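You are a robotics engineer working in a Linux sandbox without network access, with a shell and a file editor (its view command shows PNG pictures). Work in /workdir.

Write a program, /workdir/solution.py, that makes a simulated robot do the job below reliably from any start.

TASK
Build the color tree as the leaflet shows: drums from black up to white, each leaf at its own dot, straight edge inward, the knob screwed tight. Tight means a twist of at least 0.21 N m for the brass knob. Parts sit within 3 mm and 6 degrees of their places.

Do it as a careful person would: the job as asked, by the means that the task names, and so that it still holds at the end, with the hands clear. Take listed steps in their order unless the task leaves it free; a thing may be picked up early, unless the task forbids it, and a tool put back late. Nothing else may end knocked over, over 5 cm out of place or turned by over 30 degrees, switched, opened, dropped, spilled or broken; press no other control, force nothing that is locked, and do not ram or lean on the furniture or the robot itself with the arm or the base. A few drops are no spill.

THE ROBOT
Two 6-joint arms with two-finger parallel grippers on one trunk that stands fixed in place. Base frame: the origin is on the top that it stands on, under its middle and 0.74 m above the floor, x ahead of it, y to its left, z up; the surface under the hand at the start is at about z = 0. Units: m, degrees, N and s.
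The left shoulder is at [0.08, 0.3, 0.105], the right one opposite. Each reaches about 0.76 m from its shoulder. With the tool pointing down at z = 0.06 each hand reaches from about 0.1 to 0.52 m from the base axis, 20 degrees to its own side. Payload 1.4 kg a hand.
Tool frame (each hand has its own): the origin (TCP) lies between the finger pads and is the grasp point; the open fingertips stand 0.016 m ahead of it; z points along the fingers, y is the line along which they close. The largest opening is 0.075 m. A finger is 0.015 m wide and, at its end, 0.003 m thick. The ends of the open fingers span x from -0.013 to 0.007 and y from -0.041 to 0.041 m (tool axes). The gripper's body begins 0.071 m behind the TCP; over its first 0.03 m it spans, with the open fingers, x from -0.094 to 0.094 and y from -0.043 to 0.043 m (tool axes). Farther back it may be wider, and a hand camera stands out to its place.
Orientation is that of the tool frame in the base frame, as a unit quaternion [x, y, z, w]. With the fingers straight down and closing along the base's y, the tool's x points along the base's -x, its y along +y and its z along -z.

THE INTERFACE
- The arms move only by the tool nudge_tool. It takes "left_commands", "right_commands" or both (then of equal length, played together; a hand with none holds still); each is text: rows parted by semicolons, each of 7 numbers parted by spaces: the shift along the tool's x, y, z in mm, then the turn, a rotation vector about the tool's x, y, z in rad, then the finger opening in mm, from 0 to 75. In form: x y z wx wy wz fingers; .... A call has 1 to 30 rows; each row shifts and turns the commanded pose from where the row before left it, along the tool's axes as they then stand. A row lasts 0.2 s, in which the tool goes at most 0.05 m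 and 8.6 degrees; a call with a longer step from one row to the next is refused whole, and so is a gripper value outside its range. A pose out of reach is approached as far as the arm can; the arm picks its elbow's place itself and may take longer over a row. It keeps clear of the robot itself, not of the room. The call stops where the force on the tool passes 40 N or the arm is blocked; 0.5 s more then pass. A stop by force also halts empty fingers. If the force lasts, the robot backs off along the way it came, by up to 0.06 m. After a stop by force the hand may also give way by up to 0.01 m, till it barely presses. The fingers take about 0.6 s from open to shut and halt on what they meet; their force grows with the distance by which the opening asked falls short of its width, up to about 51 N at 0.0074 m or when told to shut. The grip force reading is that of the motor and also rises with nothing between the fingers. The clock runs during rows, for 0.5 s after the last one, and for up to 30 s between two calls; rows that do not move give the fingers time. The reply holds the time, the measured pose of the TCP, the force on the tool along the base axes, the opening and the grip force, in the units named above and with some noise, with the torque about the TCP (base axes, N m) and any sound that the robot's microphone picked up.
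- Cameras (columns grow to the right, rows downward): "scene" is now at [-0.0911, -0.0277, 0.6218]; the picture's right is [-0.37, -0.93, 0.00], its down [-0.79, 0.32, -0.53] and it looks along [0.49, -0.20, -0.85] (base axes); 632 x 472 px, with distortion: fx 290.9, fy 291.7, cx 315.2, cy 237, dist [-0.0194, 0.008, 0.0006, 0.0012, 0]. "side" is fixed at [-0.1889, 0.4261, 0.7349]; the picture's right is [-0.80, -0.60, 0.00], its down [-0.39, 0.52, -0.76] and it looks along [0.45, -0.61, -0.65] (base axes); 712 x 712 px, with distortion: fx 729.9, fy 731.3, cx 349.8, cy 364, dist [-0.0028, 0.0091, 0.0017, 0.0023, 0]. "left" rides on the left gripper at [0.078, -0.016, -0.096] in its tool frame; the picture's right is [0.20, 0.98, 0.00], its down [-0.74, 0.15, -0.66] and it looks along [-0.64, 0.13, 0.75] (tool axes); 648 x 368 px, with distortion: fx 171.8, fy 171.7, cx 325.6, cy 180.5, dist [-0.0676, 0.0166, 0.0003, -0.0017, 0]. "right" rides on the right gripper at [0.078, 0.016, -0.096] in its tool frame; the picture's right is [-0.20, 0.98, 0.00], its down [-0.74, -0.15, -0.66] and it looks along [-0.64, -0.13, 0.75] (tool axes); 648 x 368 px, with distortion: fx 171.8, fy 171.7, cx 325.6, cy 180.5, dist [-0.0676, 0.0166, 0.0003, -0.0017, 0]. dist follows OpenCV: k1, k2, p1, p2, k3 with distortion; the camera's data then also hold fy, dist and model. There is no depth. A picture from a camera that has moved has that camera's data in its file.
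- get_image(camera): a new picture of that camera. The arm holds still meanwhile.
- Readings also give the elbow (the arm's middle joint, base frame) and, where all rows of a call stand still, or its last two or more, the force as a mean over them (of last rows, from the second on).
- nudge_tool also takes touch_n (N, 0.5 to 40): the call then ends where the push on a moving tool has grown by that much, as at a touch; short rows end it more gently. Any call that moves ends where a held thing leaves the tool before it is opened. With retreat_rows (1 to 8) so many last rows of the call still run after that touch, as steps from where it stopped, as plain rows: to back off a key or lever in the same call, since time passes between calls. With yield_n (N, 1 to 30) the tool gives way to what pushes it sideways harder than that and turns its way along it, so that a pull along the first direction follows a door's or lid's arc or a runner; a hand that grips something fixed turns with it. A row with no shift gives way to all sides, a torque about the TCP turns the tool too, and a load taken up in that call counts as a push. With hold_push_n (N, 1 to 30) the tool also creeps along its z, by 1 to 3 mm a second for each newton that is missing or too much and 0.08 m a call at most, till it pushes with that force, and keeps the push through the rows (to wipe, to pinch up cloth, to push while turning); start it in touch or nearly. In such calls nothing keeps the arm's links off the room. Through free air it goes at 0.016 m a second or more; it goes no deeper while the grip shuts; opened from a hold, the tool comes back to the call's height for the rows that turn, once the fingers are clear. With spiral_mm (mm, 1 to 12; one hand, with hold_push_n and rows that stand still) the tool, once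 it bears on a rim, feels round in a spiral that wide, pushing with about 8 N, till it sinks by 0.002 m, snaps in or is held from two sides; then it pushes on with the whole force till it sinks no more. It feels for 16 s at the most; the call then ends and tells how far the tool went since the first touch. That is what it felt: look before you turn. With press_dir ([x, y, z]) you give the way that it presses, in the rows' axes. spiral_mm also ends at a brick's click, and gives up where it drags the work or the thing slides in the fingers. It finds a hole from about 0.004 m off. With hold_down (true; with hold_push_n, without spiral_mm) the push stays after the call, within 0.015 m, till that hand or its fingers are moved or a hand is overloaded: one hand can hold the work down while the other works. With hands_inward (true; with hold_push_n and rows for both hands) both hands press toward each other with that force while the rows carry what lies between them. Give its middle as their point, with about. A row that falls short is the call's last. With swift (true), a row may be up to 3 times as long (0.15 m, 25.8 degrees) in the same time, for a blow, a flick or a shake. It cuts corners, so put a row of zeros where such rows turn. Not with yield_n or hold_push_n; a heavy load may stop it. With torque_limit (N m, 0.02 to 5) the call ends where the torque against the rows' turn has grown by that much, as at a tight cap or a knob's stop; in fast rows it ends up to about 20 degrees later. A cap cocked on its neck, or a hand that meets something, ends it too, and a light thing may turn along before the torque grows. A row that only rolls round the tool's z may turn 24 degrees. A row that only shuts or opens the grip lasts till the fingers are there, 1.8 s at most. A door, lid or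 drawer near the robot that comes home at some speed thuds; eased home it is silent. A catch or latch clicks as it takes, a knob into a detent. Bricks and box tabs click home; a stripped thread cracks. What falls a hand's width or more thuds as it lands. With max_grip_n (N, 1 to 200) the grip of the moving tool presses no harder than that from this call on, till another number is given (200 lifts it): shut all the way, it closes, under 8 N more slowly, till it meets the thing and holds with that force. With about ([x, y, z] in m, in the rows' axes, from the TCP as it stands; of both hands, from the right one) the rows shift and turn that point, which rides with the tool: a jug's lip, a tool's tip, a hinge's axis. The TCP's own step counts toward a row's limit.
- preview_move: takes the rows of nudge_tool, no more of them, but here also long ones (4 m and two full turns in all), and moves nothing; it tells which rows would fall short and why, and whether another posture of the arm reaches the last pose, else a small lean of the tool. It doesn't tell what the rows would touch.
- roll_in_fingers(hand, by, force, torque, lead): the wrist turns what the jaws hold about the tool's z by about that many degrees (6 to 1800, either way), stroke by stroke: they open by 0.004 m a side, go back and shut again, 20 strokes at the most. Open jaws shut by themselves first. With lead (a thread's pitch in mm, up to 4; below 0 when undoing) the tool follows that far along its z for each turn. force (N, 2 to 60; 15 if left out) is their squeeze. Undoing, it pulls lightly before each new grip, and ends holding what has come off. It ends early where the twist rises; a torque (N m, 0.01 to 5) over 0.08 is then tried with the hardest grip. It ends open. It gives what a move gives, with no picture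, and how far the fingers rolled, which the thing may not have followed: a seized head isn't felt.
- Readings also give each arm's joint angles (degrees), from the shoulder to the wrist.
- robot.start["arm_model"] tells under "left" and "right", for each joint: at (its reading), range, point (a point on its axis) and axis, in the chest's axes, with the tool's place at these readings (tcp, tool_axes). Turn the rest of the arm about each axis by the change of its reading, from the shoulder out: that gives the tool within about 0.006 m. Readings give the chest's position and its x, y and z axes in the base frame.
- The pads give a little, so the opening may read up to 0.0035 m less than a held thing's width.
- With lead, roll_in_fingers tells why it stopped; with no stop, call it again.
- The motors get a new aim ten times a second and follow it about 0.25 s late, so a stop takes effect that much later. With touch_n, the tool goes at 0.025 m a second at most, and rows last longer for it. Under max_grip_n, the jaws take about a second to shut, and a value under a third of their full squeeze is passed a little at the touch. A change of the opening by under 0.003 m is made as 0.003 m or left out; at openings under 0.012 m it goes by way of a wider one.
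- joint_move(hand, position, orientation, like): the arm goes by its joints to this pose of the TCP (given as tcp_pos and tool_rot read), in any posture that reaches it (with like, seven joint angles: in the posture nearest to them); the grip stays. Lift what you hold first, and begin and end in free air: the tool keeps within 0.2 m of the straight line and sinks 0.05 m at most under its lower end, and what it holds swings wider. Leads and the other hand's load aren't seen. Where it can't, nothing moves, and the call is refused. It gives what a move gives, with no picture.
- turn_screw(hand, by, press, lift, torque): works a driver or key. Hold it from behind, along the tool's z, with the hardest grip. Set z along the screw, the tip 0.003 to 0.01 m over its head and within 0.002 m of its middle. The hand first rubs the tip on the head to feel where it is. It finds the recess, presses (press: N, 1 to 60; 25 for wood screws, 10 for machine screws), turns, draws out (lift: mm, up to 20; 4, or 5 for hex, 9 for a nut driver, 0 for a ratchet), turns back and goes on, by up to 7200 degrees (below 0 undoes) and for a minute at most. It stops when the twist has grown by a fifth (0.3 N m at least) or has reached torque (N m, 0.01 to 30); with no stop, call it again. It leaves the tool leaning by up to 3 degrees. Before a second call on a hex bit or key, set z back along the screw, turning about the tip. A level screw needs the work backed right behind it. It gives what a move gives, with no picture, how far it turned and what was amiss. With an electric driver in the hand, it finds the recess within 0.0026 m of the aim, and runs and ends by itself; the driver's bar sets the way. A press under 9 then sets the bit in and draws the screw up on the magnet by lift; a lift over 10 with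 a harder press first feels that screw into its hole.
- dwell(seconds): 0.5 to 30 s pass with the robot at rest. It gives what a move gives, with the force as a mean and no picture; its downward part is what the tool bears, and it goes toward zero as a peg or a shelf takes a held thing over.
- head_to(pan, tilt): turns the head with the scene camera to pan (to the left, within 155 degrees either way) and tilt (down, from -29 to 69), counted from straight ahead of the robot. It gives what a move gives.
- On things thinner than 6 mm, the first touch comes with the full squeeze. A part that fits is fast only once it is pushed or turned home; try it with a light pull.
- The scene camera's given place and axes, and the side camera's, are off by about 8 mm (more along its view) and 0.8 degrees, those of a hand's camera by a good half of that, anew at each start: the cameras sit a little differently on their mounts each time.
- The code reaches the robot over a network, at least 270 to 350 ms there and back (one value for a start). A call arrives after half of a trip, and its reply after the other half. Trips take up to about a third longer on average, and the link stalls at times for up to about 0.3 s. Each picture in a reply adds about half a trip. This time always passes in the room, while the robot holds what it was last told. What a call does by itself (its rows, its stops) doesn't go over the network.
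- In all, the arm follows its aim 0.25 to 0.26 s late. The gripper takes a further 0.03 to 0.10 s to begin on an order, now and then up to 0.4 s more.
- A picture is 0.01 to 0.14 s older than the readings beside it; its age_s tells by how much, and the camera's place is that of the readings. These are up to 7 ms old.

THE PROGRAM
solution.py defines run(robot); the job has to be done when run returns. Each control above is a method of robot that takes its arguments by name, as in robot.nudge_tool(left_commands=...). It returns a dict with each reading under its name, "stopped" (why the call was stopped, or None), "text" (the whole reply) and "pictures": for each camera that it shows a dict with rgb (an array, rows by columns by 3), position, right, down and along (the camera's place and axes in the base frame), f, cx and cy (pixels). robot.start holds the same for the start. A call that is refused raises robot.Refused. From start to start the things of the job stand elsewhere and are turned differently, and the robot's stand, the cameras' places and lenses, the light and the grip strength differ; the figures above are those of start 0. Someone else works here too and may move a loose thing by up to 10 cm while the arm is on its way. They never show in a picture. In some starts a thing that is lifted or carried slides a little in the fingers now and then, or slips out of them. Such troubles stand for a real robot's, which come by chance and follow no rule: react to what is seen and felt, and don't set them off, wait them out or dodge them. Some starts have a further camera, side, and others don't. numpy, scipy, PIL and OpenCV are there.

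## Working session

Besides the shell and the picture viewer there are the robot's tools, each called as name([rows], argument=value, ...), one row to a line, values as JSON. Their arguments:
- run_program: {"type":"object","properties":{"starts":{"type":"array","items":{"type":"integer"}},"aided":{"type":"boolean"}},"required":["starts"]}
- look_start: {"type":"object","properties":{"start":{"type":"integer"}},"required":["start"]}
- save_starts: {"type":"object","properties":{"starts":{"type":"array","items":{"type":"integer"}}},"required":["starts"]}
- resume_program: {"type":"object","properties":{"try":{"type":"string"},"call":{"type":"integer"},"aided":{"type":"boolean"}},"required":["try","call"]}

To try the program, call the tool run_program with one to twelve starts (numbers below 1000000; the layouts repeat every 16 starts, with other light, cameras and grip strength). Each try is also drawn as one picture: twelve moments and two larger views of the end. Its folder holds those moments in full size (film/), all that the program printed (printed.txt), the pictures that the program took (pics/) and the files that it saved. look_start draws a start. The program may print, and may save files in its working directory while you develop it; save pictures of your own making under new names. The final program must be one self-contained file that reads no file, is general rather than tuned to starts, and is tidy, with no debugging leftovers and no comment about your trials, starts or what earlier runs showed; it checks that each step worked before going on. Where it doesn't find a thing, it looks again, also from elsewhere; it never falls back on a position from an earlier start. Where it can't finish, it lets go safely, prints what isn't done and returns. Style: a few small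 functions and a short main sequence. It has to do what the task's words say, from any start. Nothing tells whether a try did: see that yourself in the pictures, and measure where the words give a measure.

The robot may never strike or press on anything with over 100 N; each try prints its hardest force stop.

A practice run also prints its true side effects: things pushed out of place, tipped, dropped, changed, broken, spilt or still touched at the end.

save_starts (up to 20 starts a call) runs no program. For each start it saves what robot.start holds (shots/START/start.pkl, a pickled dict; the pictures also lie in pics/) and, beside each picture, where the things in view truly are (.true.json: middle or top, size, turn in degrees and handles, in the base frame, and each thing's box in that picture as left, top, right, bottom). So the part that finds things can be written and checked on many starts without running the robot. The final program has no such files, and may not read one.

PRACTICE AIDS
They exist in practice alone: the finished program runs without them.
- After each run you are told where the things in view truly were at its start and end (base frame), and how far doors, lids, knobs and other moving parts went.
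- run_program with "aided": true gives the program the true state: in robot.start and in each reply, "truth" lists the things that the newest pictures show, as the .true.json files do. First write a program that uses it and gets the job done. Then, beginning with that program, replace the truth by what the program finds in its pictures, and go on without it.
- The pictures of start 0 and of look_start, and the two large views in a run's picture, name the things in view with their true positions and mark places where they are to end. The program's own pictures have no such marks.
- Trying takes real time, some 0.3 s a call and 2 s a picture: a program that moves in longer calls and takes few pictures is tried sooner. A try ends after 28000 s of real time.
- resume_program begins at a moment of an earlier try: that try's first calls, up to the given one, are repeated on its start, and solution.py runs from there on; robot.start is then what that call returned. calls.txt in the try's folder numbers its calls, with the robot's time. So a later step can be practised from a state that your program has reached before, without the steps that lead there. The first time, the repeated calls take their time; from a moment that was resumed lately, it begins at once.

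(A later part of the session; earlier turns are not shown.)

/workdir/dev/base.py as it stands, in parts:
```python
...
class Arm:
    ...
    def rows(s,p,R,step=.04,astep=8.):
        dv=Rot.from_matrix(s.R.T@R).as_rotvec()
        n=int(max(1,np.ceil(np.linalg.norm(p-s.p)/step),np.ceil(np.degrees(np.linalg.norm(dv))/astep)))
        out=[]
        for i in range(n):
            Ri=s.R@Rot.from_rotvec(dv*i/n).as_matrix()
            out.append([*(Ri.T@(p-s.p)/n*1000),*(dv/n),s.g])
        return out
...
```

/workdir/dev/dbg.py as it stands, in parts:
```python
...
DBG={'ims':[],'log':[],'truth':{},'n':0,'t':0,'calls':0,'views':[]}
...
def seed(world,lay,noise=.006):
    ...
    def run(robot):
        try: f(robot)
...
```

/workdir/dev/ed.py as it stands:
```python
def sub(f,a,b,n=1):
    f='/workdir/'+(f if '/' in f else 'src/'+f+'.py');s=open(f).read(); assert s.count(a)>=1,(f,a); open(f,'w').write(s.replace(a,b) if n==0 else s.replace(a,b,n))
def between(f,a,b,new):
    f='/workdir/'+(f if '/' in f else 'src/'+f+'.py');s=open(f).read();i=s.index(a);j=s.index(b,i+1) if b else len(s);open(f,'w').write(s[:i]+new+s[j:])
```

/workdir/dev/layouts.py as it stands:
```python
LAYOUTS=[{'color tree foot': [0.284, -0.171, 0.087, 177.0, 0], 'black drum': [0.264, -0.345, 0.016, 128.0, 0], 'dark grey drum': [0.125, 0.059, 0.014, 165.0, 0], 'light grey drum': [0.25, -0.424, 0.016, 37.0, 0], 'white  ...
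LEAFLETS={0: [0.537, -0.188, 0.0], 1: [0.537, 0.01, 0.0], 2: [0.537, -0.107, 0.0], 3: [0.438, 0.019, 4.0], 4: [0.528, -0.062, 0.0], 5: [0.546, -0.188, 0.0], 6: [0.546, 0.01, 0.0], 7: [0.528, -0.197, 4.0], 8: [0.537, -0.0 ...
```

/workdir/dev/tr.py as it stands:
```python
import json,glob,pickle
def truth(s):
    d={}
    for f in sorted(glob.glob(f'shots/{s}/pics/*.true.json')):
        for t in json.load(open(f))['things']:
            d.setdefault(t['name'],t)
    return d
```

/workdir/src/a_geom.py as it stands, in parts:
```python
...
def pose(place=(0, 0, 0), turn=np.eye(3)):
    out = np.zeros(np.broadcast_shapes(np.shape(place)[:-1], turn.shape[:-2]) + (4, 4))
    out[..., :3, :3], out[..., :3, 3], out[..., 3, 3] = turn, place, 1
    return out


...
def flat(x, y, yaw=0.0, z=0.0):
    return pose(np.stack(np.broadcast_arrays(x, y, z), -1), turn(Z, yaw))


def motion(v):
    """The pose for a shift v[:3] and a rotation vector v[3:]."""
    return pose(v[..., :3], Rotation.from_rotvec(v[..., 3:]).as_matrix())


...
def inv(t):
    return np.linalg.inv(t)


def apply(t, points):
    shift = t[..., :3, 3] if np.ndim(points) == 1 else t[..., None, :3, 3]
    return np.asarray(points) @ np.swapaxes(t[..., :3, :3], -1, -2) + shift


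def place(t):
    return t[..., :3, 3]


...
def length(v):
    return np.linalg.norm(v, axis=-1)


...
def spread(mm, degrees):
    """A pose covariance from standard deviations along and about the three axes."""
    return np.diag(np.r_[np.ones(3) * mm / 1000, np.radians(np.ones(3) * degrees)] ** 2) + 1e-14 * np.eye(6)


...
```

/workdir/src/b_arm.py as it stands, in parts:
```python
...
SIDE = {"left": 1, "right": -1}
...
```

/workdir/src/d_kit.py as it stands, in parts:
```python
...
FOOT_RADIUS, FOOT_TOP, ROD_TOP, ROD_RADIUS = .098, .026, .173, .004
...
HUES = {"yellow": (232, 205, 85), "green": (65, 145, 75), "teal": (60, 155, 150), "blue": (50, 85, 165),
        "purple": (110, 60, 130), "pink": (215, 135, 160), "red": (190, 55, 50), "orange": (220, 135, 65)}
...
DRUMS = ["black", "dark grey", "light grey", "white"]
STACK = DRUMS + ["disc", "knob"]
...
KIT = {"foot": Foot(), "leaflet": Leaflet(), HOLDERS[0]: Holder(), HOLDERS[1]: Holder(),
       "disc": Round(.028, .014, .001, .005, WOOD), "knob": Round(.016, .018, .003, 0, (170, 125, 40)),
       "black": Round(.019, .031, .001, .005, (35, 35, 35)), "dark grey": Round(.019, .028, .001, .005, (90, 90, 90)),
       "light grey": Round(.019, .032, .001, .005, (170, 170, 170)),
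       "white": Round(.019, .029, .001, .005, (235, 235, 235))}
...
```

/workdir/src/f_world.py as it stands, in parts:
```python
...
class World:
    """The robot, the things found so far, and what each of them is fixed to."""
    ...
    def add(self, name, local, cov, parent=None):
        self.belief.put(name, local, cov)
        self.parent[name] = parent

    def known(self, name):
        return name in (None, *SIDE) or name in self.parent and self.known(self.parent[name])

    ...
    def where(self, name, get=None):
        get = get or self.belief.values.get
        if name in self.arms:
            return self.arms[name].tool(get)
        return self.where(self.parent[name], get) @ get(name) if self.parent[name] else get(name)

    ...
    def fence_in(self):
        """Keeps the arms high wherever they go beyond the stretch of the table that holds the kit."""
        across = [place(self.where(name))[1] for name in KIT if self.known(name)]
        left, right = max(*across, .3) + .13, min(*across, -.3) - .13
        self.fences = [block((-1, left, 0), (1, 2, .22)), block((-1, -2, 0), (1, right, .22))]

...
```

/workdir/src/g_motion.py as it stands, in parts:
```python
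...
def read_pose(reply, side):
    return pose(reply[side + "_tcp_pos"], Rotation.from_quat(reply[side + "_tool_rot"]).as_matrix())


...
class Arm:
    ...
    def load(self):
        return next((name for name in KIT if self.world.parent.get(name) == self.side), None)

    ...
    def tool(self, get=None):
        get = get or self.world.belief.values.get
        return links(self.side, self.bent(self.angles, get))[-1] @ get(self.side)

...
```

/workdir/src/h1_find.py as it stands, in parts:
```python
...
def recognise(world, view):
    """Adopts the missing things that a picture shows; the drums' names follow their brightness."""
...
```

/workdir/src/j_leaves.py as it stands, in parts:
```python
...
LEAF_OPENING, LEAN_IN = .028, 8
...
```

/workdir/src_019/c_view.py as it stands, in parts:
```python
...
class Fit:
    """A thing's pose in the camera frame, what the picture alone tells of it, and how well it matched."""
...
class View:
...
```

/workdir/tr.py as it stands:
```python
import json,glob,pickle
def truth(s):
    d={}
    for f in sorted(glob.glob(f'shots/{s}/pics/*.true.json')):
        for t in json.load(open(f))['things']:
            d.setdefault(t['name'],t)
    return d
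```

```bash
cd /workdir && cat src/h1_find.py src/h2_look.py src/d_kit.py
```

```text
# ---------------------------------------------------------------- finding the things in a picture

OBLIQUE_EYE = np.array([.4, 0, .6])


def scatter(tones):
    return np.abs(tones - np.median(tones, 1, keepdims=True)).sum(-1).mean(-1)


def tints(view, poses, points):
    """The two colour axes at a thing's points, with the grey table as white."""
    return (view.tones(poses, points) - view.white) * [0, 1, 1]


def warmth(view, poses, points):
    """From 0 to 1, how much the points have the colour of wood or brass."""
    tint, wood = tints(view, poses, points), unit(chroma(WOOD))
    return np.clip((tint @ wood - 1.5 * length(np.cross(tint, wood))) / .15, 0, 1)


def facing_eye(view, spots):
    return pose(spots, turn(Z, bearing(place(view.pose) - spots)))


def combined(poses, changes):
    return (poses[:, None] @ changes).reshape(-1, 4, 4)


def foot_chances(world, view):
    """Poses of the foot and their scores: first by its rim, then by the dots that its leaves leave in sight."""
    poses = facing_eye(view, world.open_spots(view, .005, FOOT_TOP))
    rims = view.scan(Round(FOOT_RADIUS, FOOT_TOP, .001, 0, WOOD).outline(OBLIQUE_EYE), poses, .006)
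    solids = [solid for name in world.on("foot") for solid in KIT[name].solids(world.belief.values[name])]
    poses = combined(poses[np.argsort(-rims)[:1]], flat(0, 0, np.arange(0, 360, 4)))
    shifts, dots = flat(*grid(*[np.arange(-.009, .01, .003)] * 2)), KIT["foot"].outline(None)[::2]
    scores = [view.scan(dots[~shadowed(apply(inv(where), place(view.pose)), dots[:, :3], solids)], where @ shifts, .004)
              for where in poses]
    return combined(poses, shifts), np.ravel(scores) + rims.max(initial=0) - .72


def leaflet_chances(world, view):
    poses = combined(pose(world.open_spots(view, .009)), flat(0, 0, np.arange(-24, 25, 4)))
    poses = poses[place(poses)[:, 0] > place(world.where("foot"))[0]]
    return poses, view.scan(KIT["leaflet"].outline(None), poses, .007) - .3


def holder_chances(world, view):
    (deep, wide), top = Holder.half, Holder.height
    fronts = pose(world.open_spots(view, .004, top))
    fronts = fronts[warmth(view, fronts, [(0, -.005, top), (0, .005, top)]).min(1) > .5]
    poses = combined(fronts, flat(0, 0, np.arange(-60, 61, 3)) @ pose(X * (deep - .008)))
    poses = poses[warmth(view, poses, [(.009 - deep, y, top) for y in (-.08, -.04, .04, .08)]).mean(1) > .6]
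    rim = np.vstack([line((-deep, -wide, 0), (-deep, wide, 0), -X, 8)]
                    + [line((-deep, side * wide, 0), (0, side * wide, 0), side * Y, 4) for side in (1, -1)])
    inner, outer = (np.array([warmth(view, poses, rim[:, :3] + way * rim[:, 6:9] + z * Z) for z in (0, top)])
                    for way in (-.005, .005))
    return poses, inner.mean((0, 2)) - outer.min(0).mean(1) - .68


def round_chances(world, view, name):
    """A drum is known by the dark hole in its plain top, the disc and the knob by their colour."""
    part = KIT[name]
    top = ring(Z * part.height, .6 * part.radius, 8)[:, :3]
    poses = facing_eye(view, world.open_spots(view, .003, part.height))
    if name in DRUMS:
        hole = ring(Z * part.height, .002, 4)[:, :3]
        mark = np.minimum(view.tones(poses, top)[..., 0].min(1) - view.tones(poses, hole)[..., 0].min(1), .7)
    else:
        mark = .7 * warmth(view, poses, top).mean(1)
    poses, mark, outline = poses[mark > .1], mark[mark > .1], part.outline(OBLIQUE_EYE)
    around = outline[:32, :3] + .008 * outline[:32, 6:9]
    unrest = .5 * scatter(view.tones(poses, top)) + .4 * scatter(view.tones(poses, around) * [.3, 1, 1])
    return poses, view.scan(outline, poses, .0035) + .4 * mark - unrest - .4 * warmth(view, poses, around).mean(1) - .6


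def chances(world, view, name):
    """Poses at which the view may show a thing, and their scores, which are above 0 where it does."""
    if isinstance(KIT[name], Round):
        return round_chances(world, view, name)
    return {"foot": foot_chances, "leaflet": leaflet_chances}.get(name, holder_chances)(world, view)


def adopt(world, view, name, where):
    """Believes that a thing stands where a picture shows it, as far as that camera's pose can be trusted."""
    seen = inv(view.pose) @ where

    def on_table(get):
        eye = world.where(view.camera + " eye", get)
        ray = place(eye @ pose(place(seen))) - place(eye)
        return pose(place(eye) - ray * place(eye)[..., 2:] / ray[..., 2:], turn(Z, yaw(eye @ seen)))

    world.add(name, where, spread(0, 0))
    world.belief.redefine(name, on_table)
    world.belief.loosen(name, spread([3, 3, .2], [.1, .1, 0 if isinstance(KIT[name], Round) else 2.5]))
    world.sight(view, name)
    if name == "foot":
        world.home = place(world.where(name))


def hue_votes(world, view):
    """For each place in the holders and each hue, how well the straight edge there shows that hue."""
    edge_points = line((0, 0, .02), (0, 0, .125), X, 20)[:, :3]
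    leans, hues, votes = pose(turn=turn(X, np.arange(-6, 6.1, .5))), unit(chroma(list(HUES.values()))), []
    for holder, place_in_holder in LEAF_PLACES:
        stand = world.where(holder) @ place_in_holder
        shown = view.colours(apply(stand, edge_points))[1] & ~world.hidden(view, apply(stand, edge_points - .003 * X))
        tint = tints(view, stand @ leans, edge_points)[:, shown, None]
        likeness = (tint * hues).sum(-1) - length(np.cross(tint, hues))
        votes.append((np.maximum(likeness, 0) / (length(tint) + .15)).sum(1).max(0) / len(edge_points))
    return np.array(votes)


def name_leaves(world, votes):
    for hue, index in zip(HUES, linear_sum_assignment(-votes.T)[1]):
        holder, place_in_holder = LEAF_PLACES[index]
        world.add(hue, place_in_holder, spread([1, .4, .5], [3, 1, .5]), holder)


def missing(world):
    return [name for name in KIT if name not in world.parent]


def recognise(world, view):
    """Adopts the missing things that a picture shows; the drums' names follow their brightness."""
    for name in missing(world):
        if name in HUES: continue  #DBG
        poses, scores = chances(world, view, name)
        debug_chances(world, view, name, poses, scores)  #DBG
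        if scores.max(initial=0) > 0:
            adopt(world, view, name, poses[scores.argmax()])
            if name in DRUMS:
                top = view.tones(world.where(name)[None], ring(Z * KIT[name].height, .011, 12)[:, :3])
                world.shade.setdefault(name, np.median(top[..., 0]) - view.white[0])
        elif name == "foot":
            return


# ---------------------------------------------------------------- looking and calibrating

def viewpoints(arm, spot, near, far, without=()):
    """Easy tool poses whose camera has a clear view of a spot."""
    uniform = arm.world.chance.uniform
    poses = tool(np.zeros(3), arm.facing(spot) + uniform(-60, 60, 800), uniform(10, 50, 800))
    rays = unit(np.c_[uniform(-.5, .5, 800), uniform(-.65, -.3, 800), np.ones(800)]) * uniform(near, far, (800, 1))
    poses = pose(spot - place(poses @ arm.mount @ pose(rays))) @ poses
    poses = poses[(arm.ease(poses, arm.opening) > .6) & (place(poses)[:, 2] > .08)]
    poses = poses[arm.clearance(arm.solve(poses)) > .03]
    blocked = shadowed(spot, place(poses @ arm.mount), arm.world.solids(without))
    return poses[~blocked]


def fit_fingers(arm, view):
    view.free[2:-2, 2:-2] = 1
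    return arm.world.measure(view, arm.side, finger_outline(arm.width), spread(.3, .05), .2).good


def calibrate(world, arm):
    """Learns the arm's errors from its fingers and from the foot's dots, seen from five different sides."""
    arm.other.rest()
    poses = viewpoints(arm, place(world.where("foot")) + Z * FOOT_TOP, .2, .3, ["foot"])
    angles, seen = arm.solve(poses), arm.calibrated_at
    while len(seen) < 5:
        best = np.argmax(length(angles[:, None] - seen).min(1) if seen else -length(angles - arm.angles))
        arm.opening = (.075, .03)[len(seen) % 2]
        arm.travel(poses[best])
        view = world.look(arm.side)
        world.expect(view, "foot")
        fit_fingers(arm, view)
        seen.append(angles[best])


def scene_views(world):
    """Pictures of the whole table, with the arms and the head turned another way for each."""
    for swing, pan in ((0, 0), (45, -20), (-45, 20)):
        for arm in world.arms.values():
            arm.rest(swing)
        world.robot.head_to(pan=pan, tilt=62)
        yield world.look("scene")


def hand_views(world):
    """Closer pictures of the table around each arm's base."""
    for heading in (0, -70, 70, 130):
        for arm in world.arms.values():
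            spot = arm_base(arm.side) * [1, 1, 0] + turn(Z, -heading * SIDE[arm.side]) @ X * .15
            arm.other.rest()
            poses = viewpoints(arm, spot, .2, .35)
            if len(poses):
                arm.travel(poses[unit(place(poses @ arm.mount) - spot)[:, 2].argmax()])
                yield world.look(arm.side)


def search(world, names, views):
    """Looks through the views until the named things are found."""
    while set(names) & set(missing(world)):
        view = next(views, None)
        if view is None:
            raise Defeat("cannot find the " + ", ".join(title(name) for name in missing(world)))
        recognise(world, view)
    world.fence_in()


def views_nearest_first(world):
    return itertools.chain(map(world.look, {world.camera: 0, "scene": 0}), scene_views(world), hand_views(world))


def confirm(world, name):
    """Makes sure that a part is where it is believed to be, by one of the first few views."""
    if not any(world.sight(view, name).good for view in itertools.islice(views_nearest_first(world), 5)):
        world.forget(name)
        raise Trouble("the %s is not in its place" % title(name))


def sort_drums(world):
    """Gives the drums their names by their brightness."""
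    for a, b in itertools.combinations(DRUMS, 2):
        if world.shade[a] > world.shade[b]:
            world.swap(a, b)
            world.shade[a], world.shade[b] = world.shade[b], world.shade[a]


def read_hues(world):
    """Names the leaves anew, from the scene camera and from a close look at each holder."""
    votes = hue_votes(world, next(scene_views(world)))
    for holder in HOLDERS:
        spot = apply(world.where(holder), (-.025, 0, .07))
        arm = min(world.arms.values(), key=lambda arm: length(spot - arm_base(arm.side)))
        arm.other.rest()
        poses = viewpoints(arm, spot, .15, .25, world.on(holder))
        if len(poses):
            arm.travel(poses[(unit(spot - place(poses @ arm.mount)) @ world.where(holder)[:3, 0]).argmax()])
            view = world.look(arm.side)
            if not world.sight(view, holder).good:
                world.forget(holder)
                raise Trouble("the %s is not where it was" % holder)
            votes += 2 * hue_votes(world, view)
    note("votes", (votes * 100).round())  #DBG
    name_leaves(world, votes)


# ---------------------------------------------------------------- the shapes of the fingers and the kit

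FINGER_BACK = np.array([[6.7, 3.3, 12.5], [6.7, 5, 3.5], [6.7, 7.2, -8.5], [6.7, 13.7, -25.5], [6, 25.2, -50.5]]) / 1000
FINGER_PAD = np.array([[-9.8, .4, 12.5], [-17.8, .4, 3.5], [-25.8, .4, -8.5], [-37.8, .4, -25.5]]) / 1000
FINGER_TIP = np.array([[6.7, .5, 16.5], [6.7, 2.5, 16.5]]) / 1000
FINGER_ROOT = np.array([[6, 27, -70], [6, 0, -70], [-60, 0, -60]]) / 1000
PALM = np.array([[x, y, z] for x in (.012, -.09) for y in (-.06, .06) for z in (-.056, -.085)])

FOOT_RADIUS, FOOT_TOP, ROD_TOP, ROD_RADIUS = .098, .026, .173, .004
DOT_CIRCLE, DOT_RADIUS = .0806, .0076
CHIP_WIDTH, CHIP_HEIGHT, TAB_HEIGHT, LEAF_HEIGHT, LEAF_HALF = .021, .0234, .015, .132, .002
TAB_INNER, TAB_OUTER = .0015, .0405
LEAF_SEAT = np.array([.024, 0, .012])
WOOD = (200, 165, 115)
HUES = {"yellow": (232, 205, 85), "green": (65, 145, 75), "teal": (60, 155, 150), "blue": (50, 85, 165),
        "purple": (110, 60, 130), "pink": (215, 135, 160), "red": (190, 55, 50), "orange": (220, 135, 65)}
DARKER, LIGHTER = (-1, 0, 0), (1, 0, 0)


def finger(points, opening, sign):
    return (points + Y * opening / 2) * [1, sign, 1]


def finger_outline(opening):
    parts = []
    for sign in (1, -1):
        for points, outward, count in ((FINGER_BACK, sign * Y, 4), (FINGER_PAD, -sign * Y, 4), (FINGER_TIP, X + Z, 2)):
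            points = finger(points, opening, sign)
            parts += [line(a, b, outward, count, step=DARKER, weight=.3) for a, b in zip(points, points[1:])]
    return np.vstack(parts)


def seat(hue):
    """Where a leaf stands in the foot's frame: the dots follow each other in the order of HUES."""
    return flat(0, 0, 45 * list(HUES).index(hue)) @ pose(LEAF_SEAT)


class Foot:
    balls = np.zeros((0, 4))

    def outline(self, eye):
        parts = []
        for index, hue in enumerate(HUES.values()):
            out, side, _ = turn(Z, 45 * index).T
            parts.append(ring(out * DOT_CIRCLE + Z * FOOT_TOP, DOT_RADIUS, 14, step=tone(hue) - tone(WOOD)))
            for sign in (1, -1):
                at = Z * FOOT_TOP + sign * side * .003
                parts.append(line(at + out * .028, at + out * .061, sign * side, 4, step=DARKER, weight=.05))
        return np.vstack(parts)

    def solids(self, frame):
        return [post(FOOT_RADIUS, 0, FOOT_TOP, frame), post(ROD_RADIUS, 0, ROD_TOP, frame)]


class Round:
    """A drum, the disc or the knob; its frame lies in the middle of its underside."""

    def __init__(self, radius, height, bevel, hole, colour):
        self.radius, self.height, self.bevel, self.hole, self.colour = radius, height, bevel, hole, colour
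        self.balls = np.array([[0, 0, height / 2, radius]])

    def outline(self, eye):
        step = chroma(self.colour)
        rim = ring(np.zeros(3), self.radius - self.bevel, 32, step=step, weight=.3)
        out = rim[:, 6:9].copy()
        ray = eye - rim[:, :3] - Z * self.height / 2
        normal = unit(np.sign(ray[:, 2:]) * (out * ray[:, 2:] - Z * (ray * out).sum(1)[:, None]))
        rim[:, :3] += self.bevel * normal + Z * np.where(normal[:, 2:] > 0, self.height - self.bevel, self.bevel)
        rim[:, 6:9] = normal
        parts = [rim]
        if eye[2] > self.height:
            crease = ring(Z * (self.height - .3 * self.bevel), self.radius - .3 * self.bevel, 24, weight=.1)
            parts.append(crease[(crease[:, 6:9] @ eye) > self.radius + .3 * length(eye[:2])])
            if self.hole:
                parts.append(ring(Z * self.height, self.hole, 10, step=DARKER, weight=.3))
        grazing = np.degrees(np.arccos(min(self.radius / length(eye[:2]), 1)))
        for sign in (1, -1):
            out = turn(Z, bearing(eye) + sign * grazing) @ X
            parts.append(line(out * self.radius + Z * self.bevel, out * self.radius + Z * (self.height - self.bevel),
                              out, round(self.height / .004), step=step, weight=.3))
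        return np.vstack(parts)

    def solids(self, frame):
        return [post(self.radius, 0, self.height, frame)]


class Leaf:
    """Its frame lies at the foot of the straight edge: x points to the stepped edge, z up."""

    def __init__(self, hue, rows):
        self.colour, self.widths = HUES[hue], CHIP_WIDTH * np.array(rows)
        self.levels = TAB_HEIGHT + CHIP_HEIGHT * np.arange(len(rows) + 1)
        corners = [(TAB_INNER, 0), (TAB_OUTER, 0), (TAB_OUTER, TAB_HEIGHT)]
        for width, low, high in zip(self.widths, self.levels, self.levels[1:]):
            corners += [(width, low), (width, high)]
        corners += [(0, LEAF_HEIGHT), (0, TAB_HEIGHT), (TAB_INNER, TAB_HEIGHT)]
        self.corners = np.insert(list(dict.fromkeys(corners)), 1, 0, 1)
        self.balls = np.array([(x, 0, z, .007) for width, z in zip([.042, *self.widths], self.levels - .008)
                               for x in np.arange(.006, width, .015)])

    def outline(self, eye):
        near = LEAF_HALF * Y * np.sign(eye[1])
        neck = np.array([[TAB_INNER, 0, TAB_HEIGHT], [TAB_OUTER, 0, TAB_HEIGHT]])
        onto_chips = dict(outward=-Z, step=tone(self.colour) - tone((230, 230, 230)), weight=.3)
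        parts = [line(*neck + near, count=4, **onto_chips)]
        for end, out in zip(neck, (-X, X)):
            if (eye - end) @ out > 0:
                parts.append(line(end - near, end + near, count=2, **onto_chips))
        for before, a, b in zip(np.roll(self.corners, 1, 0), self.corners, np.roll(self.corners, -1, 0)):
            out, last = np.cross(Y, unit(b - a)), np.cross(Y, unit(a - before))
            count, facing = round(length(b - a) / .006), (eye - a) @ out > 0
            style = dict(step=chroma(self.colour) if max(a[2], b[2]) > TAB_HEIGHT else (0, 0, 0), weight=.3)
            face = -near if facing else near
            parts.append(line(a + face, b + face, out + unit(face), count, **style))
            if facing != ((eye - a) @ last > 0) and out @ (a - before) > 0:
                parts.append(line(a - near, a + near, out + last, 2, **style))
        return np.vstack(parts)

    def solids(self, frame):
        return [block((0, -LEAF_HALF, 0), (self.widths.max(), LEAF_HALF, LEAF_HEIGHT), frame)]


class Holder:
    """Its frame lies under its middle, turned as its leaves are."""
    half, height = np.array([.04, .095]), .024
    seats = [pose((-.021, y, .010)) for y in (.069, .023, -.023, -.069)]

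    def outline(self, eye):
        parts = []
        for out in (X, Y, -X, -Y):
            side = np.cross(Z, out)
            middle, reach = out * (np.abs(out[:2]) @ self.half), side * (np.abs(side[:2]) @ self.half)
            for at in [middle + Z * self.height] + [middle] * int((eye - middle) @ out > 0):
                parts.append(line(at - reach, at + reach, out, round(length(reach) / .006), weight=.1))
        return np.vstack(parts)

    def solids(self, frame):
        return [block((*-self.half, 0), (*self.half, self.height), frame)]


class Leaflet:
    """Its frame lies in the middle of its lower edge."""
    half, height, slope = .21, .297, turn(Y, 28)

    def outline(self, eye):
        up, ends = self.slope @ Z * self.height, (-self.half * Y, self.half * Y)
        sides = [line(end, end + up / 2, end, 8, step=LIGHTER, weight=.02) for end in ends]
        return np.vstack(sides + [line(*ends, -X - Z, 24, step=LIGHTER, weight=.02)])

    def solids(self, frame):
        return [block((-.005, -self.half, 0), (.06, self.half, self.height), frame @ pose(turn=self.slope))]


HOLDERS = ["first holder", "second holder"]
LEAF_PLACES = [(holder, place_in_holder) for holder in HOLDERS for place_in_holder in Holder.seats]
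DRUMS = ["black", "dark grey", "light grey", "white"]
STACK = DRUMS + ["disc", "knob"]
LEAF_STEPS = [["blue", "teal", "green"], ["purple", "yellow"], ["pink", "red", "orange"]]
KIT = {"foot": Foot(), "leaflet": Leaflet(), HOLDERS[0]: Holder(), HOLDERS[1]: Holder(),
       "disc": Round(.028, .014, .001, .005, WOOD), "knob": Round(.016, .018, .003, 0, (170, 125, 40)),
       "black": Round(.019, .031, .001, .005, (35, 35, 35)), "dark grey": Round(.019, .028, .001, .005, (90, 90, 90)),
       "light grey": Round(.019, .032, .001, .005, (170, 170, 170)),
       "white": Round(.019, .029, .001, .005, (235, 235, 235))}
KIT |= {hue: Leaf(hue, rows) for hue, rows in {
    "yellow": (2, 2, 3, 4, 4), "green": (2, 3, 4, 3, 2), "teal": (2, 3, 3, 3, 2), "blue": (3, 4, 3, 2, 2),
    "purple": (4, 4, 3, 3, 2), "pink": (2, 2, 3, 4, 3), "red": (3, 4, 4, 3, 2), "orange": (2, 3, 4, 4, 2)}.items()}


def seat_height(name):
    return FOOT_TOP + sum(KIT[below].height for below in STACK[:STACK.index(name)])


def landing(name):
    """The height at which a part comes to rest on the rod; the knob is caught by its thread."""
    return ROD_TOP - .006 if name == "knob" else seat_height(name)


def title(name):
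    return name + (" drum" if name in DRUMS else " leaf" if name in HUES else "")
```

```bash
cd /workdir && cat src/c_view.py && cat dev/dbg.py && cat dev/full.py && cat dev/lib.py
```

```text
# ---------------------------------------------------------------- fitting outlines to pictures

def tone(rgb):
    """Brightness and two colour axes on a log scale, so that steps hardly depend on the light."""
    return np.log(np.asarray(rgb, np.float32) + 20) @ np.float32([[.33, 1, .5], [.33, -1, .5], [.33, 0, -1]])


def chroma(rgb):
    return (tone(rgb) * [0, 1, 1]).round(2)


def edge(points, along, outward, step=(0, 0, 0), weight=1.0):
    """Outline samples: place, tangent, outward direction, expected step in tone inward, weight."""
    out = np.zeros((len(points), 13))
    out[:, :3], out[:, 3:6], out[:, 6:9] = points, unit(np.array(along, float)), unit(np.array(outward, float))
    out[:, 9:12], out[:, 12] = unit(np.array(step, float)), weight
    return out


def line(a, b, outward, count, **more):
    share = (np.arange(count)[:, None] + .5) / count
    return edge(a + share * np.subtract(b, a), np.subtract(b, a), outward, **more)


def ring(centre, radius, count, **more):
    angle = (np.arange(count) + .5) * 2 * np.pi / count
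    outward = np.stack([np.cos(angle), np.sin(angle), 0 * angle], 1)
    return edge(centre + radius * outward, np.cross(Z, outward), outward, **more)


class Fit:
    """A thing's pose in the camera frame, what the picture alone tells of it, and how well it matched."""

    def __init__(self, seen, information=None, pull=None, match=0, count=0, score=0):
        self.seen, self.information, self.pull = seen, information, pull
        self.match, self.count, self.score = match, count, score


class View:
    def __init__(self, picture):
        self.rgb = cv2.GaussianBlur(picture["rgb"].astype(np.float32), (0, 0), .6)
        self.tone = tone(self.rgb)
        self.focal = np.array([picture["f"], picture.get("fy", picture["f"])])
        self.centre = np.array([picture["cx"], picture["cy"]])
        self.dist = np.array(picture.get("dist", np.zeros(5)), float)
        axes = np.array([picture["right"], picture["down"], picture["along"]], float).T
        self.given = pose(picture["position"], Rotation.from_matrix(axes).as_matrix())
        self.pose = self.given
        self.free = np.zeros(self.rgb.shape[:2], np.float32)
        self.free[2:-2, 2:-2] = 1

    def pixels(self, points):
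        """Where points of the camera frame show; those far outside the view land off the picture."""
        xy = points[..., :2] / np.maximum(points[..., 2:], 1e-3)
        x, y = np.moveaxis(np.clip(xy, -4, 4), -1, 0)
        k1, k2, p1, p2, k3 = self.dist
        r = x * x + y * y
        gain = 1 + r * (k1 + r * (k2 + r * k3))
        u = x * gain + 2 * p1 * x * y + p2 * (r + 2 * x * x)
        v = y * gain + p1 * (r + 2 * y * y) + 2 * p2 * x * y
        return np.stack([u, v], -1) * self.focal + self.centre

    def read(self, image, uv):
        count = uv.size // 2
        rows = np.resize(uv.astype(np.float32), (count // 512 + 1, 512, 2))
        values = cv2.remap(image, rows, None, cv2.INTER_LINEAR).reshape(-1, *image.shape[2:])
        return values[:count].reshape(uv.shape[:-1] + image.shape[2:])

    def colours(self, points):
        """The colours at points of the base frame, and whether each is in sight."""
        uv = self.pixels(apply(inv(self.pose), points))
        return self.read(self.rgb, uv), self.read(self.free, uv) > .99

    def cover(self, points, margin):
        """Leaves out the part of the picture that a convex body covers (points in the camera frame)."""
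        hull = cv2.convexHull(self.pixels(points).round().astype(np.int32))
        cv2.fillConvexPoly(self.free, hull, 0)
        cv2.polylines(self.free, [hull], True, 0, 2 * margin + 1)

    def tones(self, poses, points):
        """The tones at a thing's points, for each of many poses of the thing."""
        parts = np.array_split(inv(self.pose) @ poses, len(poses) // 4000 + 1)
        return np.concatenate([self.read(self.tone, self.pixels(apply(seen, points))) for seen in parts])

    def scan(self, outline, poses, gap):
        """How well an outline shows at each of many poses, by the steps in tone across it."""
        inner, outer = (self.tones(poses, outline[:, :3] + way * outline[:, 6:9]) for way in (-gap, gap))
        size, signed = length(inner - outer), ((inner - outer) * outline[:, 9:12]).sum(-1)
        score = np.where(outline[:, 9:12].any(1), signed, size) / (size + .15)
        return (score * inner.any(-1) * outer.any(-1)).mean(1)

    def lay(self, outline, seen):
        """An outline's pixels, outward normals, and the pixels' change with a small motion of the thing."""
        points = outline[:, :3]
        uv = self.pixels(apply(seen, points))
        slope = np.stack([self.pixels(apply(seen, points + 1e-5 * a)) - uv for a in (X, Y, Z)], 2) / 1e-5
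        along = unit(np.einsum("nij,nj->ni", slope, outline[:, 3:6]))
        normal = along[:, ::-1] * [1, -1]
        normal *= np.sign(np.einsum("ni,nij,nj->n", normal, slope, outline[:, 6:9]) + 1e-9)[:, None]
        return uv, normal, np.concatenate([slope, np.cross(points[:, None], slope)], 2)

    def edge_maps(self, outline, uv, normal, reach, blur):
        """For each sample, how much the places around it look like its edge."""
        smooth = cv2.GaussianBlur(self.tone, (0, 0), blur)
        grid = np.stack(np.meshgrid(*[np.arange(-reach, reach + 1)] * 2), -1).reshape(-1, 2)
        at = uv[:, None] + grid
        gx, gy = (self.read(cv2.Sobel(smooth, -1, *d) * (blur + .6) / 3.2, at) for d in ((1, 0), (0, 1)))
        nx, ny = normal.astype(np.float32).T[:, :, None, None]
        across, along = -(gx * nx + gy * ny), np.linalg.norm(gx * ny - gy * nx, axis=2)
        size = np.linalg.norm(across, axis=2)
        signed = np.einsum("npc,nc->np", across, outline[:, 9:12].astype(np.float32))
        score = np.where(outline[:, 9:12].any(1)[:, None], signed, size) - along
        return np.maximum(score / (size + along + .1), -.2) * (self.read(self.free, at) > .5)

    def search(self, outline, seen, doubt, keep):
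        """The likeliest few poses within the doubt, by a random search that narrows."""
        uv, normal, slope = self.lay(outline, seen)
        root = np.linalg.cholesky(doubt)
        moves = (slope @ root).astype(np.float32)
        wide = np.percentile(np.linalg.norm(moves, axis=2), 90)
        reach = int(np.clip(3 * wide, 3, 45))
        maps = self.edge_maps(outline, uv, normal, reach, np.clip(wide / 8, .6, 1.3))
        rows = np.arange(len(outline))[:, None]
        chance = np.random.default_rng(0)
        tries = chance.normal(size=(int(np.clip(150 * wide ** 2, 1000, 12000)), 6)) * 1.2
        for narrow in (2.5, 1.5, 1, .6, 0):
            shift = np.clip(np.rint(moves @ tries.T.astype(np.float32)), -reach, reach).astype(int) + reach
            score = maps[rows, shift[:, 1] * (2 * reach + 1) + shift[:, 0]].sum(0) - .5 * (tries ** 2).sum(1)
            order = np.argsort(-score)[:400]
            best = []
            while len(order) and len(best) < keep + 8 * narrow:
                best.append(tries[order[0]])
                apart = np.abs(shift[:, :, order] - shift[:, :, order[:1]]).sum(1).mean(0)
                order = order[apart > 1.5]
            jitter = chance.normal(size=(80, len(best), 6)) * chance.uniform(.3, 2, (80, len(best), 1))
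            tries = np.vstack([best, (best + jitter * min(narrow / wide, .5)).reshape(-1, 6)])
        return [seen @ motion(root @ b) for b in best]

    def nearest_edges(self, outline, uv, normal, reach):
        """How far along its normal each sample's edge lies, and how clear that edge is."""
        offsets = np.arange(-reach - 1.5, reach + 1.51, .5)
        at = uv[:, None] + normal[:, None] * offsets[:, None]
        profile = self.read(self.rgb, at)
        size = np.linalg.norm(profile[:, :-2] - profile[:, 2:], axis=2)
        tones = tone(profile)
        step = tones[:, :-4] - tones[:, 4:]
        signed = np.einsum("npc,nc->np", step, outline[:, 9:12])
        clear = np.where(outline[:, 9:12].any(1)[:, None], signed, np.linalg.norm(step, axis=2))
        before, here, after = size[:, :-2], size[:, 1:-1], size[:, 2:]
        clear = np.maximum(clear, 0) * (here > before) * (here >= after) * (self.read(self.free, at)[:, 2:-2] > .5)
        clear = clear ** 2 / (clear ** 2 + .05 ** 2) * (1 + .3 * np.minimum(clear, 1)) / 1.3
        pick = np.arange(len(uv)), (clear * np.exp(-.5 * (offsets[2:-2] / reach) ** 2)).argmax(1)
        finer = .25 * (before - after)[pick] / np.minimum((before - 2 * here + after)[pick], -1e-6)
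        return offsets[2:-2][pick[1]] + np.clip(finer, -.3, .3), clear[pick]

    def refine(self, outline, seen, expected, doubt):
        firm = np.linalg.inv(doubt)
        for reach in (3, 2.5, 2, 1.5, 1.5, 1.5):
            uv, normal, slope = self.lay(outline, seen)
            gap, clear = self.nearest_edges(outline, uv, normal, reach)
            rows = np.einsum("ni,nij->nj", normal, slope)
            off, change = vector(inv(expected) @ seen), np.zeros(6)
            for _ in range(3):
                agree = clear / (1 + ((gap - rows @ change) / (.35 * reach)) ** 2) ** 2
                weight = agree * outline[:, 12] / .5 ** 2
                information = rows.T @ (rows * weight[:, None])
                change = np.linalg.solve(information + firm, rows.T @ (weight * gap) - firm @ off)
            seen = seen @ motion(change)
        count = (self.read(self.free, uv) > .5).sum()
        pull = firm @ (off + change)
        fit = Fit(seen, information, pull, agree.sum() / max(count, 1), count, agree.sum() - .5 * (off + change) @ pull)
        fit.uv, fit.agree = uv, agree  #DBG
        return fit

    def fit(self, outline, where, doubt, keep=4):
        """Fits the outline of a thing that should be near a pose of the base frame."""
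        expected = inv(self.pose) @ where
        if len(outline) < 8 or self.colours(apply(where, outline[:, :3]))[1].sum() < 8:
            return Fit(expected)
        fits = [self.refine(outline, seen, expected, doubt) for seen in self.search(outline, expected, doubt, keep)]
        return max(fits, key=lambda fit: fit.score)



import pickle, time, traceback, os
np.set_printoptions(precision=1,suppress=True,linewidth=200)
DBG={'ims':[],'log':[],'truth':{},'n':0,'t':0,'calls':0,'views':[]}
NAMES={'foot':'color tree foot','disc':'top disc','knob':'brass knob'}|{d:d+' drum' for d in DRUMS}|{h:h+' hue leaf' for h in HUES}
def true_pose(name,t):
    k=KIT[name]
    if name in HUES: return flat(t[0],t[1],t[3],t[2])@pose((-k.widths.max()/2,0,-LEAF_HEIGHT/2))
    return flat(t[0],t[1],t[3],t[2]-(ROD_TOP/2 if name=='foot' else k.height/2))
def layout_of(start):
    f=[t for t in start['truth'] if t['name']=='color tree foot'][0]
    return min(LAYOUTS,key=lambda l:length(np.array(l['color tree foot'][:2])-f['centre'][:2]))
def seed(world,lay,noise=.006):
    rng=np.random.default_rng(1)
    for n in NAMES:
        if n in HUES: continue
        T=true_pose(n,lay[NAMES[n]]);T[2,3]=0;T[:2,3]+=rng.normal(size=2)*noise
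        world.add(n,T,spread([9,9,.2],[.1,.1,2 if n=='foot' else 0]))
    for side,hs in ((0,['green','red','purple','yellow']),(1,['blue','pink','orange','teal'])):
        T=true_pose(hs[1],lay[NAMES[hs[1]]])@inv(Holder.seats[1]);T[2,3]=0;T[:2,3]+=rng.normal(size=2)*noise
        world.add(HOLDERS[side],T,spread([9,9,.2],[.1,.1,2]))
        for h,s in zip(hs,Holder.seats): world.add(h,s,spread([1,.4,.5],[3,1,.5]),HOLDERS[side])
def note(*a):
    s=' '.join(f'{x:.3f}' if isinstance(x,float) else str(x) for x in a)
    DBG['log'].append(f"[{DBG['t']:.0f}s c{DBG['calls']}] "+s)
def say(*a):
    note(*a);print(DBG['log'][-1])
def debug_look(world,view,reply):
    DBG['calls']+=1;DBG['n']+=1;view.n=DBG['n']
    view.truth={t['name']:[*t['centre'],t['yaw'],t['tilt']] for t in reply.get('truth') or []}
    DBG['truth'].update(view.truth)
    pic=dict(reply['pictures'][view.camera]);pic['rgb']=None
    DBG['views'].append(dict(n=view.n,camera=view.camera,picture=pic,truth=view.truth,values=dict(world.belief.values),parent=dict(world.parent),
        where={k:world.where(k) for k in [*world.parent,*SIDE] if world.known(k)},angles={s:a.angles for s,a in world.arms.items()},width={s:a.width for s,a in world.arms.items()},cov=world.belief.cov.astype(np.float32),rows=dict(world.belief.rows)))
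def mm(T): v=vector(T);return np.r_[v[:3]*1000,np.degrees(v[3:])]
def debug_fit(world,view,name,fit,expected):
    n=getattr(view,'n',0);txt=f'{n} {view.camera[0]} {name} {fit.match:.2f}/{fit.count}'
    if not fit.count: return note('  fit',txt)
    t=getattr(view,'truth',{}).get(NAMES.get(name));extra=''
    if t and fit.count:
        T=true_pose(name,t);e=mm(inv(T)@view.pose@fit.seen);extra=f' vs truth {(place(view.pose@fit.seen)-place(T))*1000} {e[3:] if name in HUES or name=="foot" else ""} tilt {t[4]}'
    note('  fit',f'#{len(DBG["ims"])}',txt,'' if fit.good else 'BAD','inn',mm(inv(expected)@fit.seen),extra)
    uv=getattr(fit,'uv',view.pixels(place(expected)[None]));ag=getattr(fit,'agree',[0])
    ins=uv[(uv>0).all(1)&(uv<view.rgb.shape[1::-1]).all(1)]
    if not len(ins): ins=np.array([view.centre])
    lo,hi=ins.min(0),ins.max(0);half=max(((hi-lo)/2).max()+10,30);sc=150/half;c=(lo+hi)/2
    M=np.array([[sc,0,150-sc*c[0]],[0,sc,150-sc*c[1]]])
    v=cv2.warpAffine(view.rgb[...,::-1].clip(0,255).astype(np.uint8),M,(300,300),flags=cv2.INTER_CUBIC)
    m=cv2.warpAffine(view.free,M,(300,300))<.5;v[m]=v[m]*.8+[40,0,0]
    for u,w in zip(uv,ag): cv2.circle(v,tuple((M@[*u,1]).round().astype(int).clip(-9999,9999)),1,(0,255,0) if w>.35 else (0,0,255),-1)
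    cv2.putText(v,txt,(3,13),0,.45,(0,255,255) if fit.good else (0,0,255),1)
    DBG['ims'].append(cv2.imencode('.jpg',v,[1,92])[1])
def debug_reply(arm,reply):
    DBG['t']=reply['time_s'];DBG['calls']+=1
    heard=[l for l in reply['text'].split('\n') if 'heard' in l]
    s=arm.side
    note('    ',s,'at',(place(arm.read)*1000).round(),'err',(place(arm.read)-place(arm.aim))*1000,f'{np.degrees(length(vector(inv(arm.aim)@arm.read)[3:])):.1f}','F',np.array(reply[s+'_contact_force']),'M',reply[s+'_moment'],'w',reply[s+'_gripper_width'],reply[s+'_grip_force'])
    DBG.setdefault('replies',[]).append(dict(n=DBG['calls'],side=s,aim=arm.aim,read=arm.read,F=reply[s+'_contact_force'],M=reply[s+'_moment'],text=reply['text'][:1500]))
    odd=[l for l in reply['text'].split('\n') if l and not l.startswith(('left','right','time_s','chest','head pan','stopped','heard'))]
    if odd: say('  ?',str(odd)[60:160],(place(arm.read)*1000).round())
    if reply['stopped'] and 'torque grew' in reply['stopped'] and not heard: return note('  !',reply['stopped'][:30])
    if heard or reply['stopped']: say('  !',s,heard,str(reply['stopped'])[:70])
def debug_dump():
    open('log.txt','w').write('\n'.join(DBG['log'])+'\n')
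    ims=DBG['ims']
    for k in range(0,len(ims),20):
        p=[cv2.imdecode(i,1) for i in ims[k:k+20]];p=p+[p[0]*0]*(-len(p)%5)
        cv2.imwrite(f'fits{k//20:02d}.jpg',np.vstack([np.hstack(p[i:i+5]) for i in range(0,len(p),5)]),[1,90])
    pickle.dump(DBG.get('replies'),open('replies.pkl','wb'))
    pickle.dump(DBG['views'],open('views.pkl','wb'))
def guarded(f):
    def run(robot):
        try: f(robot)
        except Exception: say(traceback.format_exc()[-450:])
        note('cpu',time.process_time());debug_dump()
    return run
def debug_chances(world,view,name,poses,scores):
    if not len(scores): DBG['chance']=(-9,-9,np.zeros(3));return note('  find',name,'nothing')
    b=scores.argmax();far=length(place(poses)-place(poses[b]))>(.035 if isinstance(KIT[name],Round) else .1)
    DBG['chance']=(scores[b],scores[far].max(initial=-9),place(poses[b]));DBG.setdefault('chances',[]).append((name,*DBG['chance']))
    note('  find',name,f'{scores[b]:.2f} next {scores[far].max(initial=-9):.2f}',place(poses[b])*1000,yaw(poses[b]).round())
def debug_leaf(view,hue):
    t,f=view.truth.get(NAMES[hue]),view.truth.get(NAMES['foot'])
    if not t or not f: return ''
    F=true_pose('foot',f);F[2,3]=0
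    return f"true {mm(inv(F@seat(hue))@true_pose(hue,t))[[0,1,2,5]]} tilt {t[4]}"
def debug_survey(world):
    lay=min(LAYOUTS,key=lambda l:length(np.array(l['color tree foot'][:2])-place(world.where('foot'))[:2]))
    return np.array([length(place(world.where(n))[:2]-place(true_pose(n,lay[NAMES[n]]))[:2])*1000 for n in NAMES]).round()
def debug_end(world):
    view=world.look('scene')
    say('believed',*[f'{h[:2]}{misfit(world,h)*1000:.1f}' for h in HUES if world.parent.get(h)=='foot'],'retakes',sum(world.retakes.values()))
    T=DBG['truth']
    if T:
        F=true_pose('foot',T[NAMES['foot']]);F[2,3]=0
        say('true',*[f'{h[:2]}{1000*length(apply(inv(F@seat(h)),np.array(T[NAMES[h]][:3]))-KIT[h].corners.max(0)/2):.1f}' for h in HUES],[T[NAMES[n]][2] for n in STACK])
run=guarded(run)
import sys,glob,pickle,json
sys.path.insert(0,'/workdir/dev')
for _f in sorted(glob.glob('/workdir/src/[a-z]*_*.py')): exec(compile(open(_f).read(),_f,'exec'))
for _f in ('layouts','dbg'): exec(compile(open(f'/workdir/dev/{_f}.py').read(),_f+'.py','exec'))
np.set_printoptions(precision=2,suppress=True,linewidth=200)
from tr import truth
def draw(view,fits,size=(175,125),sc=4,txt=''):
    v=cv2.resize(view.rgb[...,::-1].clip(0,255).astype(np.uint8),None,fx=sc,fy=sc,interpolation=cv2.INTER_CUBIC)
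    m=cv2.resize(view.free,None,fx=sc,fy=sc)<.5;v[m]=v[m]*.7+[60,0,0]
    fits=[f for f in fits if hasattr(f,'uv')]
    for f in fits:
        for u,w in zip(f.uv,f.agree): cv2.circle(v,tuple(((u+.5)*sc-.5).round().astype(int).clip(-9999,9999)),1,(0,255,0) if w>.35 else (0,0,255),-1)
    c=np.clip(np.median(fits[0].uv,0),0,view.rgb.shape[1::-1])*sc if fits else np.array(v.shape[1::-1])/2
    v=cv2.getRectSubPix(v,(size[0]*sc,size[1]*sc),tuple(map(float,c.round())))
    cv2.putText(v,txt,(4,14),0,.5,(0,255,255),1)
    return v
def sheet(ims,cols,f='v/a.png',sc=1):
    ims=list(ims)+[ims[0]*0]*(-len(ims)%cols)
    m=np.vstack([np.hstack(ims[i:i+cols]) for i in range(0,len(ims),cols)])
    cv2.imwrite(f,cv2.resize(m,None,fx=sc,fy=sc,interpolation=cv2.INTER_AREA))
def tcp_of(rd,h): return pose(rd[h+'_tcp_pos'],Rotation.from_quat(rd[h+'_tool_rot']).as_matrix())
def adjoint(t):
    out = np.kron(np.eye(2), t[:3, :3])
    out[:3, 3:] = np.cross(t[:3, 3], t[:3, :3].T).T
    return out

class Fake:
    """kinematic stand-in"""
    def __init__(s,n): s.start=pickle.load(open(f'/workdir/shots/{n}/start.pkl','rb'))
def fake_world(n):
    w=World(Fake(n));seed(w,LAYOUTS[n%16],0)
    w.add('leaflet',flat(*LEAFLETS[n%16]),spread(3,1));w.fence_in()
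    for a in w.arms.values(): a.angles=REST;a.aim=a.read=links(a.side,a.angles)[-1]
    return w
class Views(dict):
    def __getitem__(s,n):
        v=dict.__getitem__(s,n)
        return dict(v,picture=dict(v['picture'],rgb=cv2.imread(s.files[n-1])[...,::-1].copy()))
def load_views(run):
    V=Views({v['n']:v for v in pickle.load(open(f'/workdir/runs/{run}/views.pkl','rb'))})
    V.files=sorted([f for f in glob.glob(f'/workdir/runs/{run}/pics/*.png') if '/000_' not in f],key=lambda f:int(f.split('/')[-1].split('_')[0]))
    return V
def fit_tiles(run,ids):
    out=[]
    for i in ids:
        m=cv2.imread(f'/workdir/runs/{run}/fits{i//20:02d}.jpg');r,c=divmod(i%20,5);out.append(m[r*300:r*300+300,c*300:c*300+300])
    return out
def crop(v,box=None,sc=1,g=1):
    im=v['picture']['rgb'][...,::-1]
    if box: im=im[box[1]:box[3],box[0]:box[2]]
    im=cv2.resize((255*(im/255)**g).astype(np.uint8),None,fx=sc,fy=sc,interpolation=cv2.INTER_CUBIC)
    cv2.putText(im,str(v['n']),(4,14),0,.5,(0,255,255),1)
    return im
def restore(v):
    w=fake_world(1);w.belief.values=dict(v['values']);w.parent=dict(v['parent']);w.belief.cov=v['cov'].astype(float);w.belief.rows=v['rows']
    for s,a in w.arms.items(): a.angles=v['angles'][s];a.width=v['width'][s]
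    view=View(v['picture']);view.camera=v['camera']
    if view.camera!='scene': w.arms[view.camera].mask(view)
    view.pose=w.where(view.camera+' eye');view.white=np.median(view.tones(pose(w.open_spots(view,.03)),[np.zeros(3)]) if len(w.open_spots(view,.03)) else view.tone,(0,1));return w,view
```

```bash
cd /workdir/dev && python3 - <<'E'
from ed import *
sub('h2_look','''        recognise(world, view)
    world.fence_in()
''','''        recognise(world, view)
    if names:
        world.fence_in()
''')
E
cat > /workdir/dev/smoke.py <<'E'
"""kinematic fake robot: runs the whole program with perfect perception, to catch plain bugs.  smoke.py LAYOUT..."""
from lib import *
class Rob:
    class Refused(Exception): pass
    def __init__(s,n):
        s.start=pickle.load(open(f'/workdir/shots/{n}/start.pkl','rb'));s.t=0;s.strokes=0
        s.pose={h:read_pose(s.start,h) for h in SIDE};s.w={h:.075 for h in SIDE}
        s.mount={h:inv(s.pose[h])@View(s.start['pictures'][h]).given for h in SIDE}
    def reply(s,stopped=None):
        r=dict(stopped=stopped,text='',time_s=s.t)
        for h in SIDE:
            r|={h+'_tcp_pos':place(s.pose[h]),h+'_tool_rot':Rotation.from_matrix(s.pose[h][:3,:3]).as_quat(),h+'_gripper_width':s.w[h],h+'_contact_force':[0,0,0],h+'_moment':[0,0,0],h+'_grip_force':0}
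        return r
    def nudge_tool(s,left_commands=None,right_commands=None,torque_limit=None,**k):
        h='left' if left_commands else 'right';rows=np.array([[float(x) for x in r.split()] for r in (left_commands or right_commands).split(';')])
        assert len(rows)<=30 and length(rows[:,:3]).max()<=50 and length(rows[:,3:6]).max()<=np.radians(8.6) and rows[:,6].min()>=0 and rows[:,6].max()<=75,(length(rows[:,:3]).max(),length(rows[:,3:6]).max())
        stopped=None
        if torque_limit:
            s.strokes+=1
            if s.strokes>5: rows=rows[:2];stopped='torque grew'
        for r in rows: s.pose[h]=s.pose[h]@motion(np.r_[r[:3]/1000,r[3:6]]);s.t+=.2
        s.t+=1
        if rows[-1,6]>0: s.w[h]=rows[-1,6]/1000;s.shut=getattr(s,'shut',{})|{h:False}
        elif not s.shut.get(h):
            s.shut[h]=True;w=W[0];tip=place(w.arms[h].tool())
            c={n:length(apply(w.where(n),Z*KIT[n].height/2)-tip) for n in STACK if w.known(n)}|{'rod':length(apply(w.where('foot'),Z*(ROD_TOP-.005))-tip)-(.0 if s.w[h]<.031 and s.w[h]>.029 else -1)}
            n=min(c,key=c.get);s.w[h]=.003 if abs(s.w[h]-LEAF_OPENING)<1e-4 else .008 if n=='rod' else 2*KIT[n].radius-.0015
        return s.reply(stopped)
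    def preview_move(s,**k): return dict(text='every row is in reach')
    def head_to(s,**k): return s.reply()
    def get_image(s,camera):
        p=dict(s.start['pictures'][camera])
        if camera in SIDE:
            T=s.pose[camera]@s.mount[camera];p|=dict(position=T[:3,3],right=T[:3,0],down=T[:3,1],along=T[:3,2])
        s.t+=.5
        return dict(pictures={camera:p})
W=[None];_init=World.__init__
def init(self,robot): W[0]=self;_init(self,robot)
World.__init__=init
def fit(view,outline,where,doubt,keep=4): return Fit(inv(view.pose)@where,inv(spread(.5,.3)),np.zeros(6),.6,50,30)
View.fit=fit
def debug_fit(*a): pass
def debug_end(*a): pass
def debug_look(world,view,reply): view.truth={};DBG['calls']+=1
for n in map(int,sys.argv[1:]):
    ref=Rob(n);w0=World(ref);seed(w0,LAYOUTS[n%16],0);w0.add('leaflet',flat(*LEAFLETS[n%16]),spread(3,1))
    def chances(world,view,name):
        if name in DRUMS: world.shade[name]=DRUMS.index(name)
        return w0.where(name)[None],np.ones(1)
    def hue_votes(world,view): return np.array([[h==k for k in HUES] for h in ['green','red','purple','yellow','blue','pink','orange','teal']],float)
    t=time.process_time();rob=Rob(n)
    run(rob);print('layout',n,'robot time',round(rob.t),'cpu',round(time.process_time()-t))
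E
cd /workdir && time python3 dev/smoke.py 1 2>&1 | tail -30
```

```text
[198s c77] aside light grey ('right', 3, np.int64(-10))
[1339s c559] tighten left 30 2.481 -90.000
[1467s c605] tight 6 False 5.116 -0.000 165.404
[1474s c608] believed ye0.0 gr0.0 te0.0 bl0.0 pu0.0 pi0.0 re0.0 or0.0 retakes 0
The colour tree is built.
layout 1 robot time 1474 cpu 64
real	0m38.805s
user	1m2.842s
sys	0m1.411s
```

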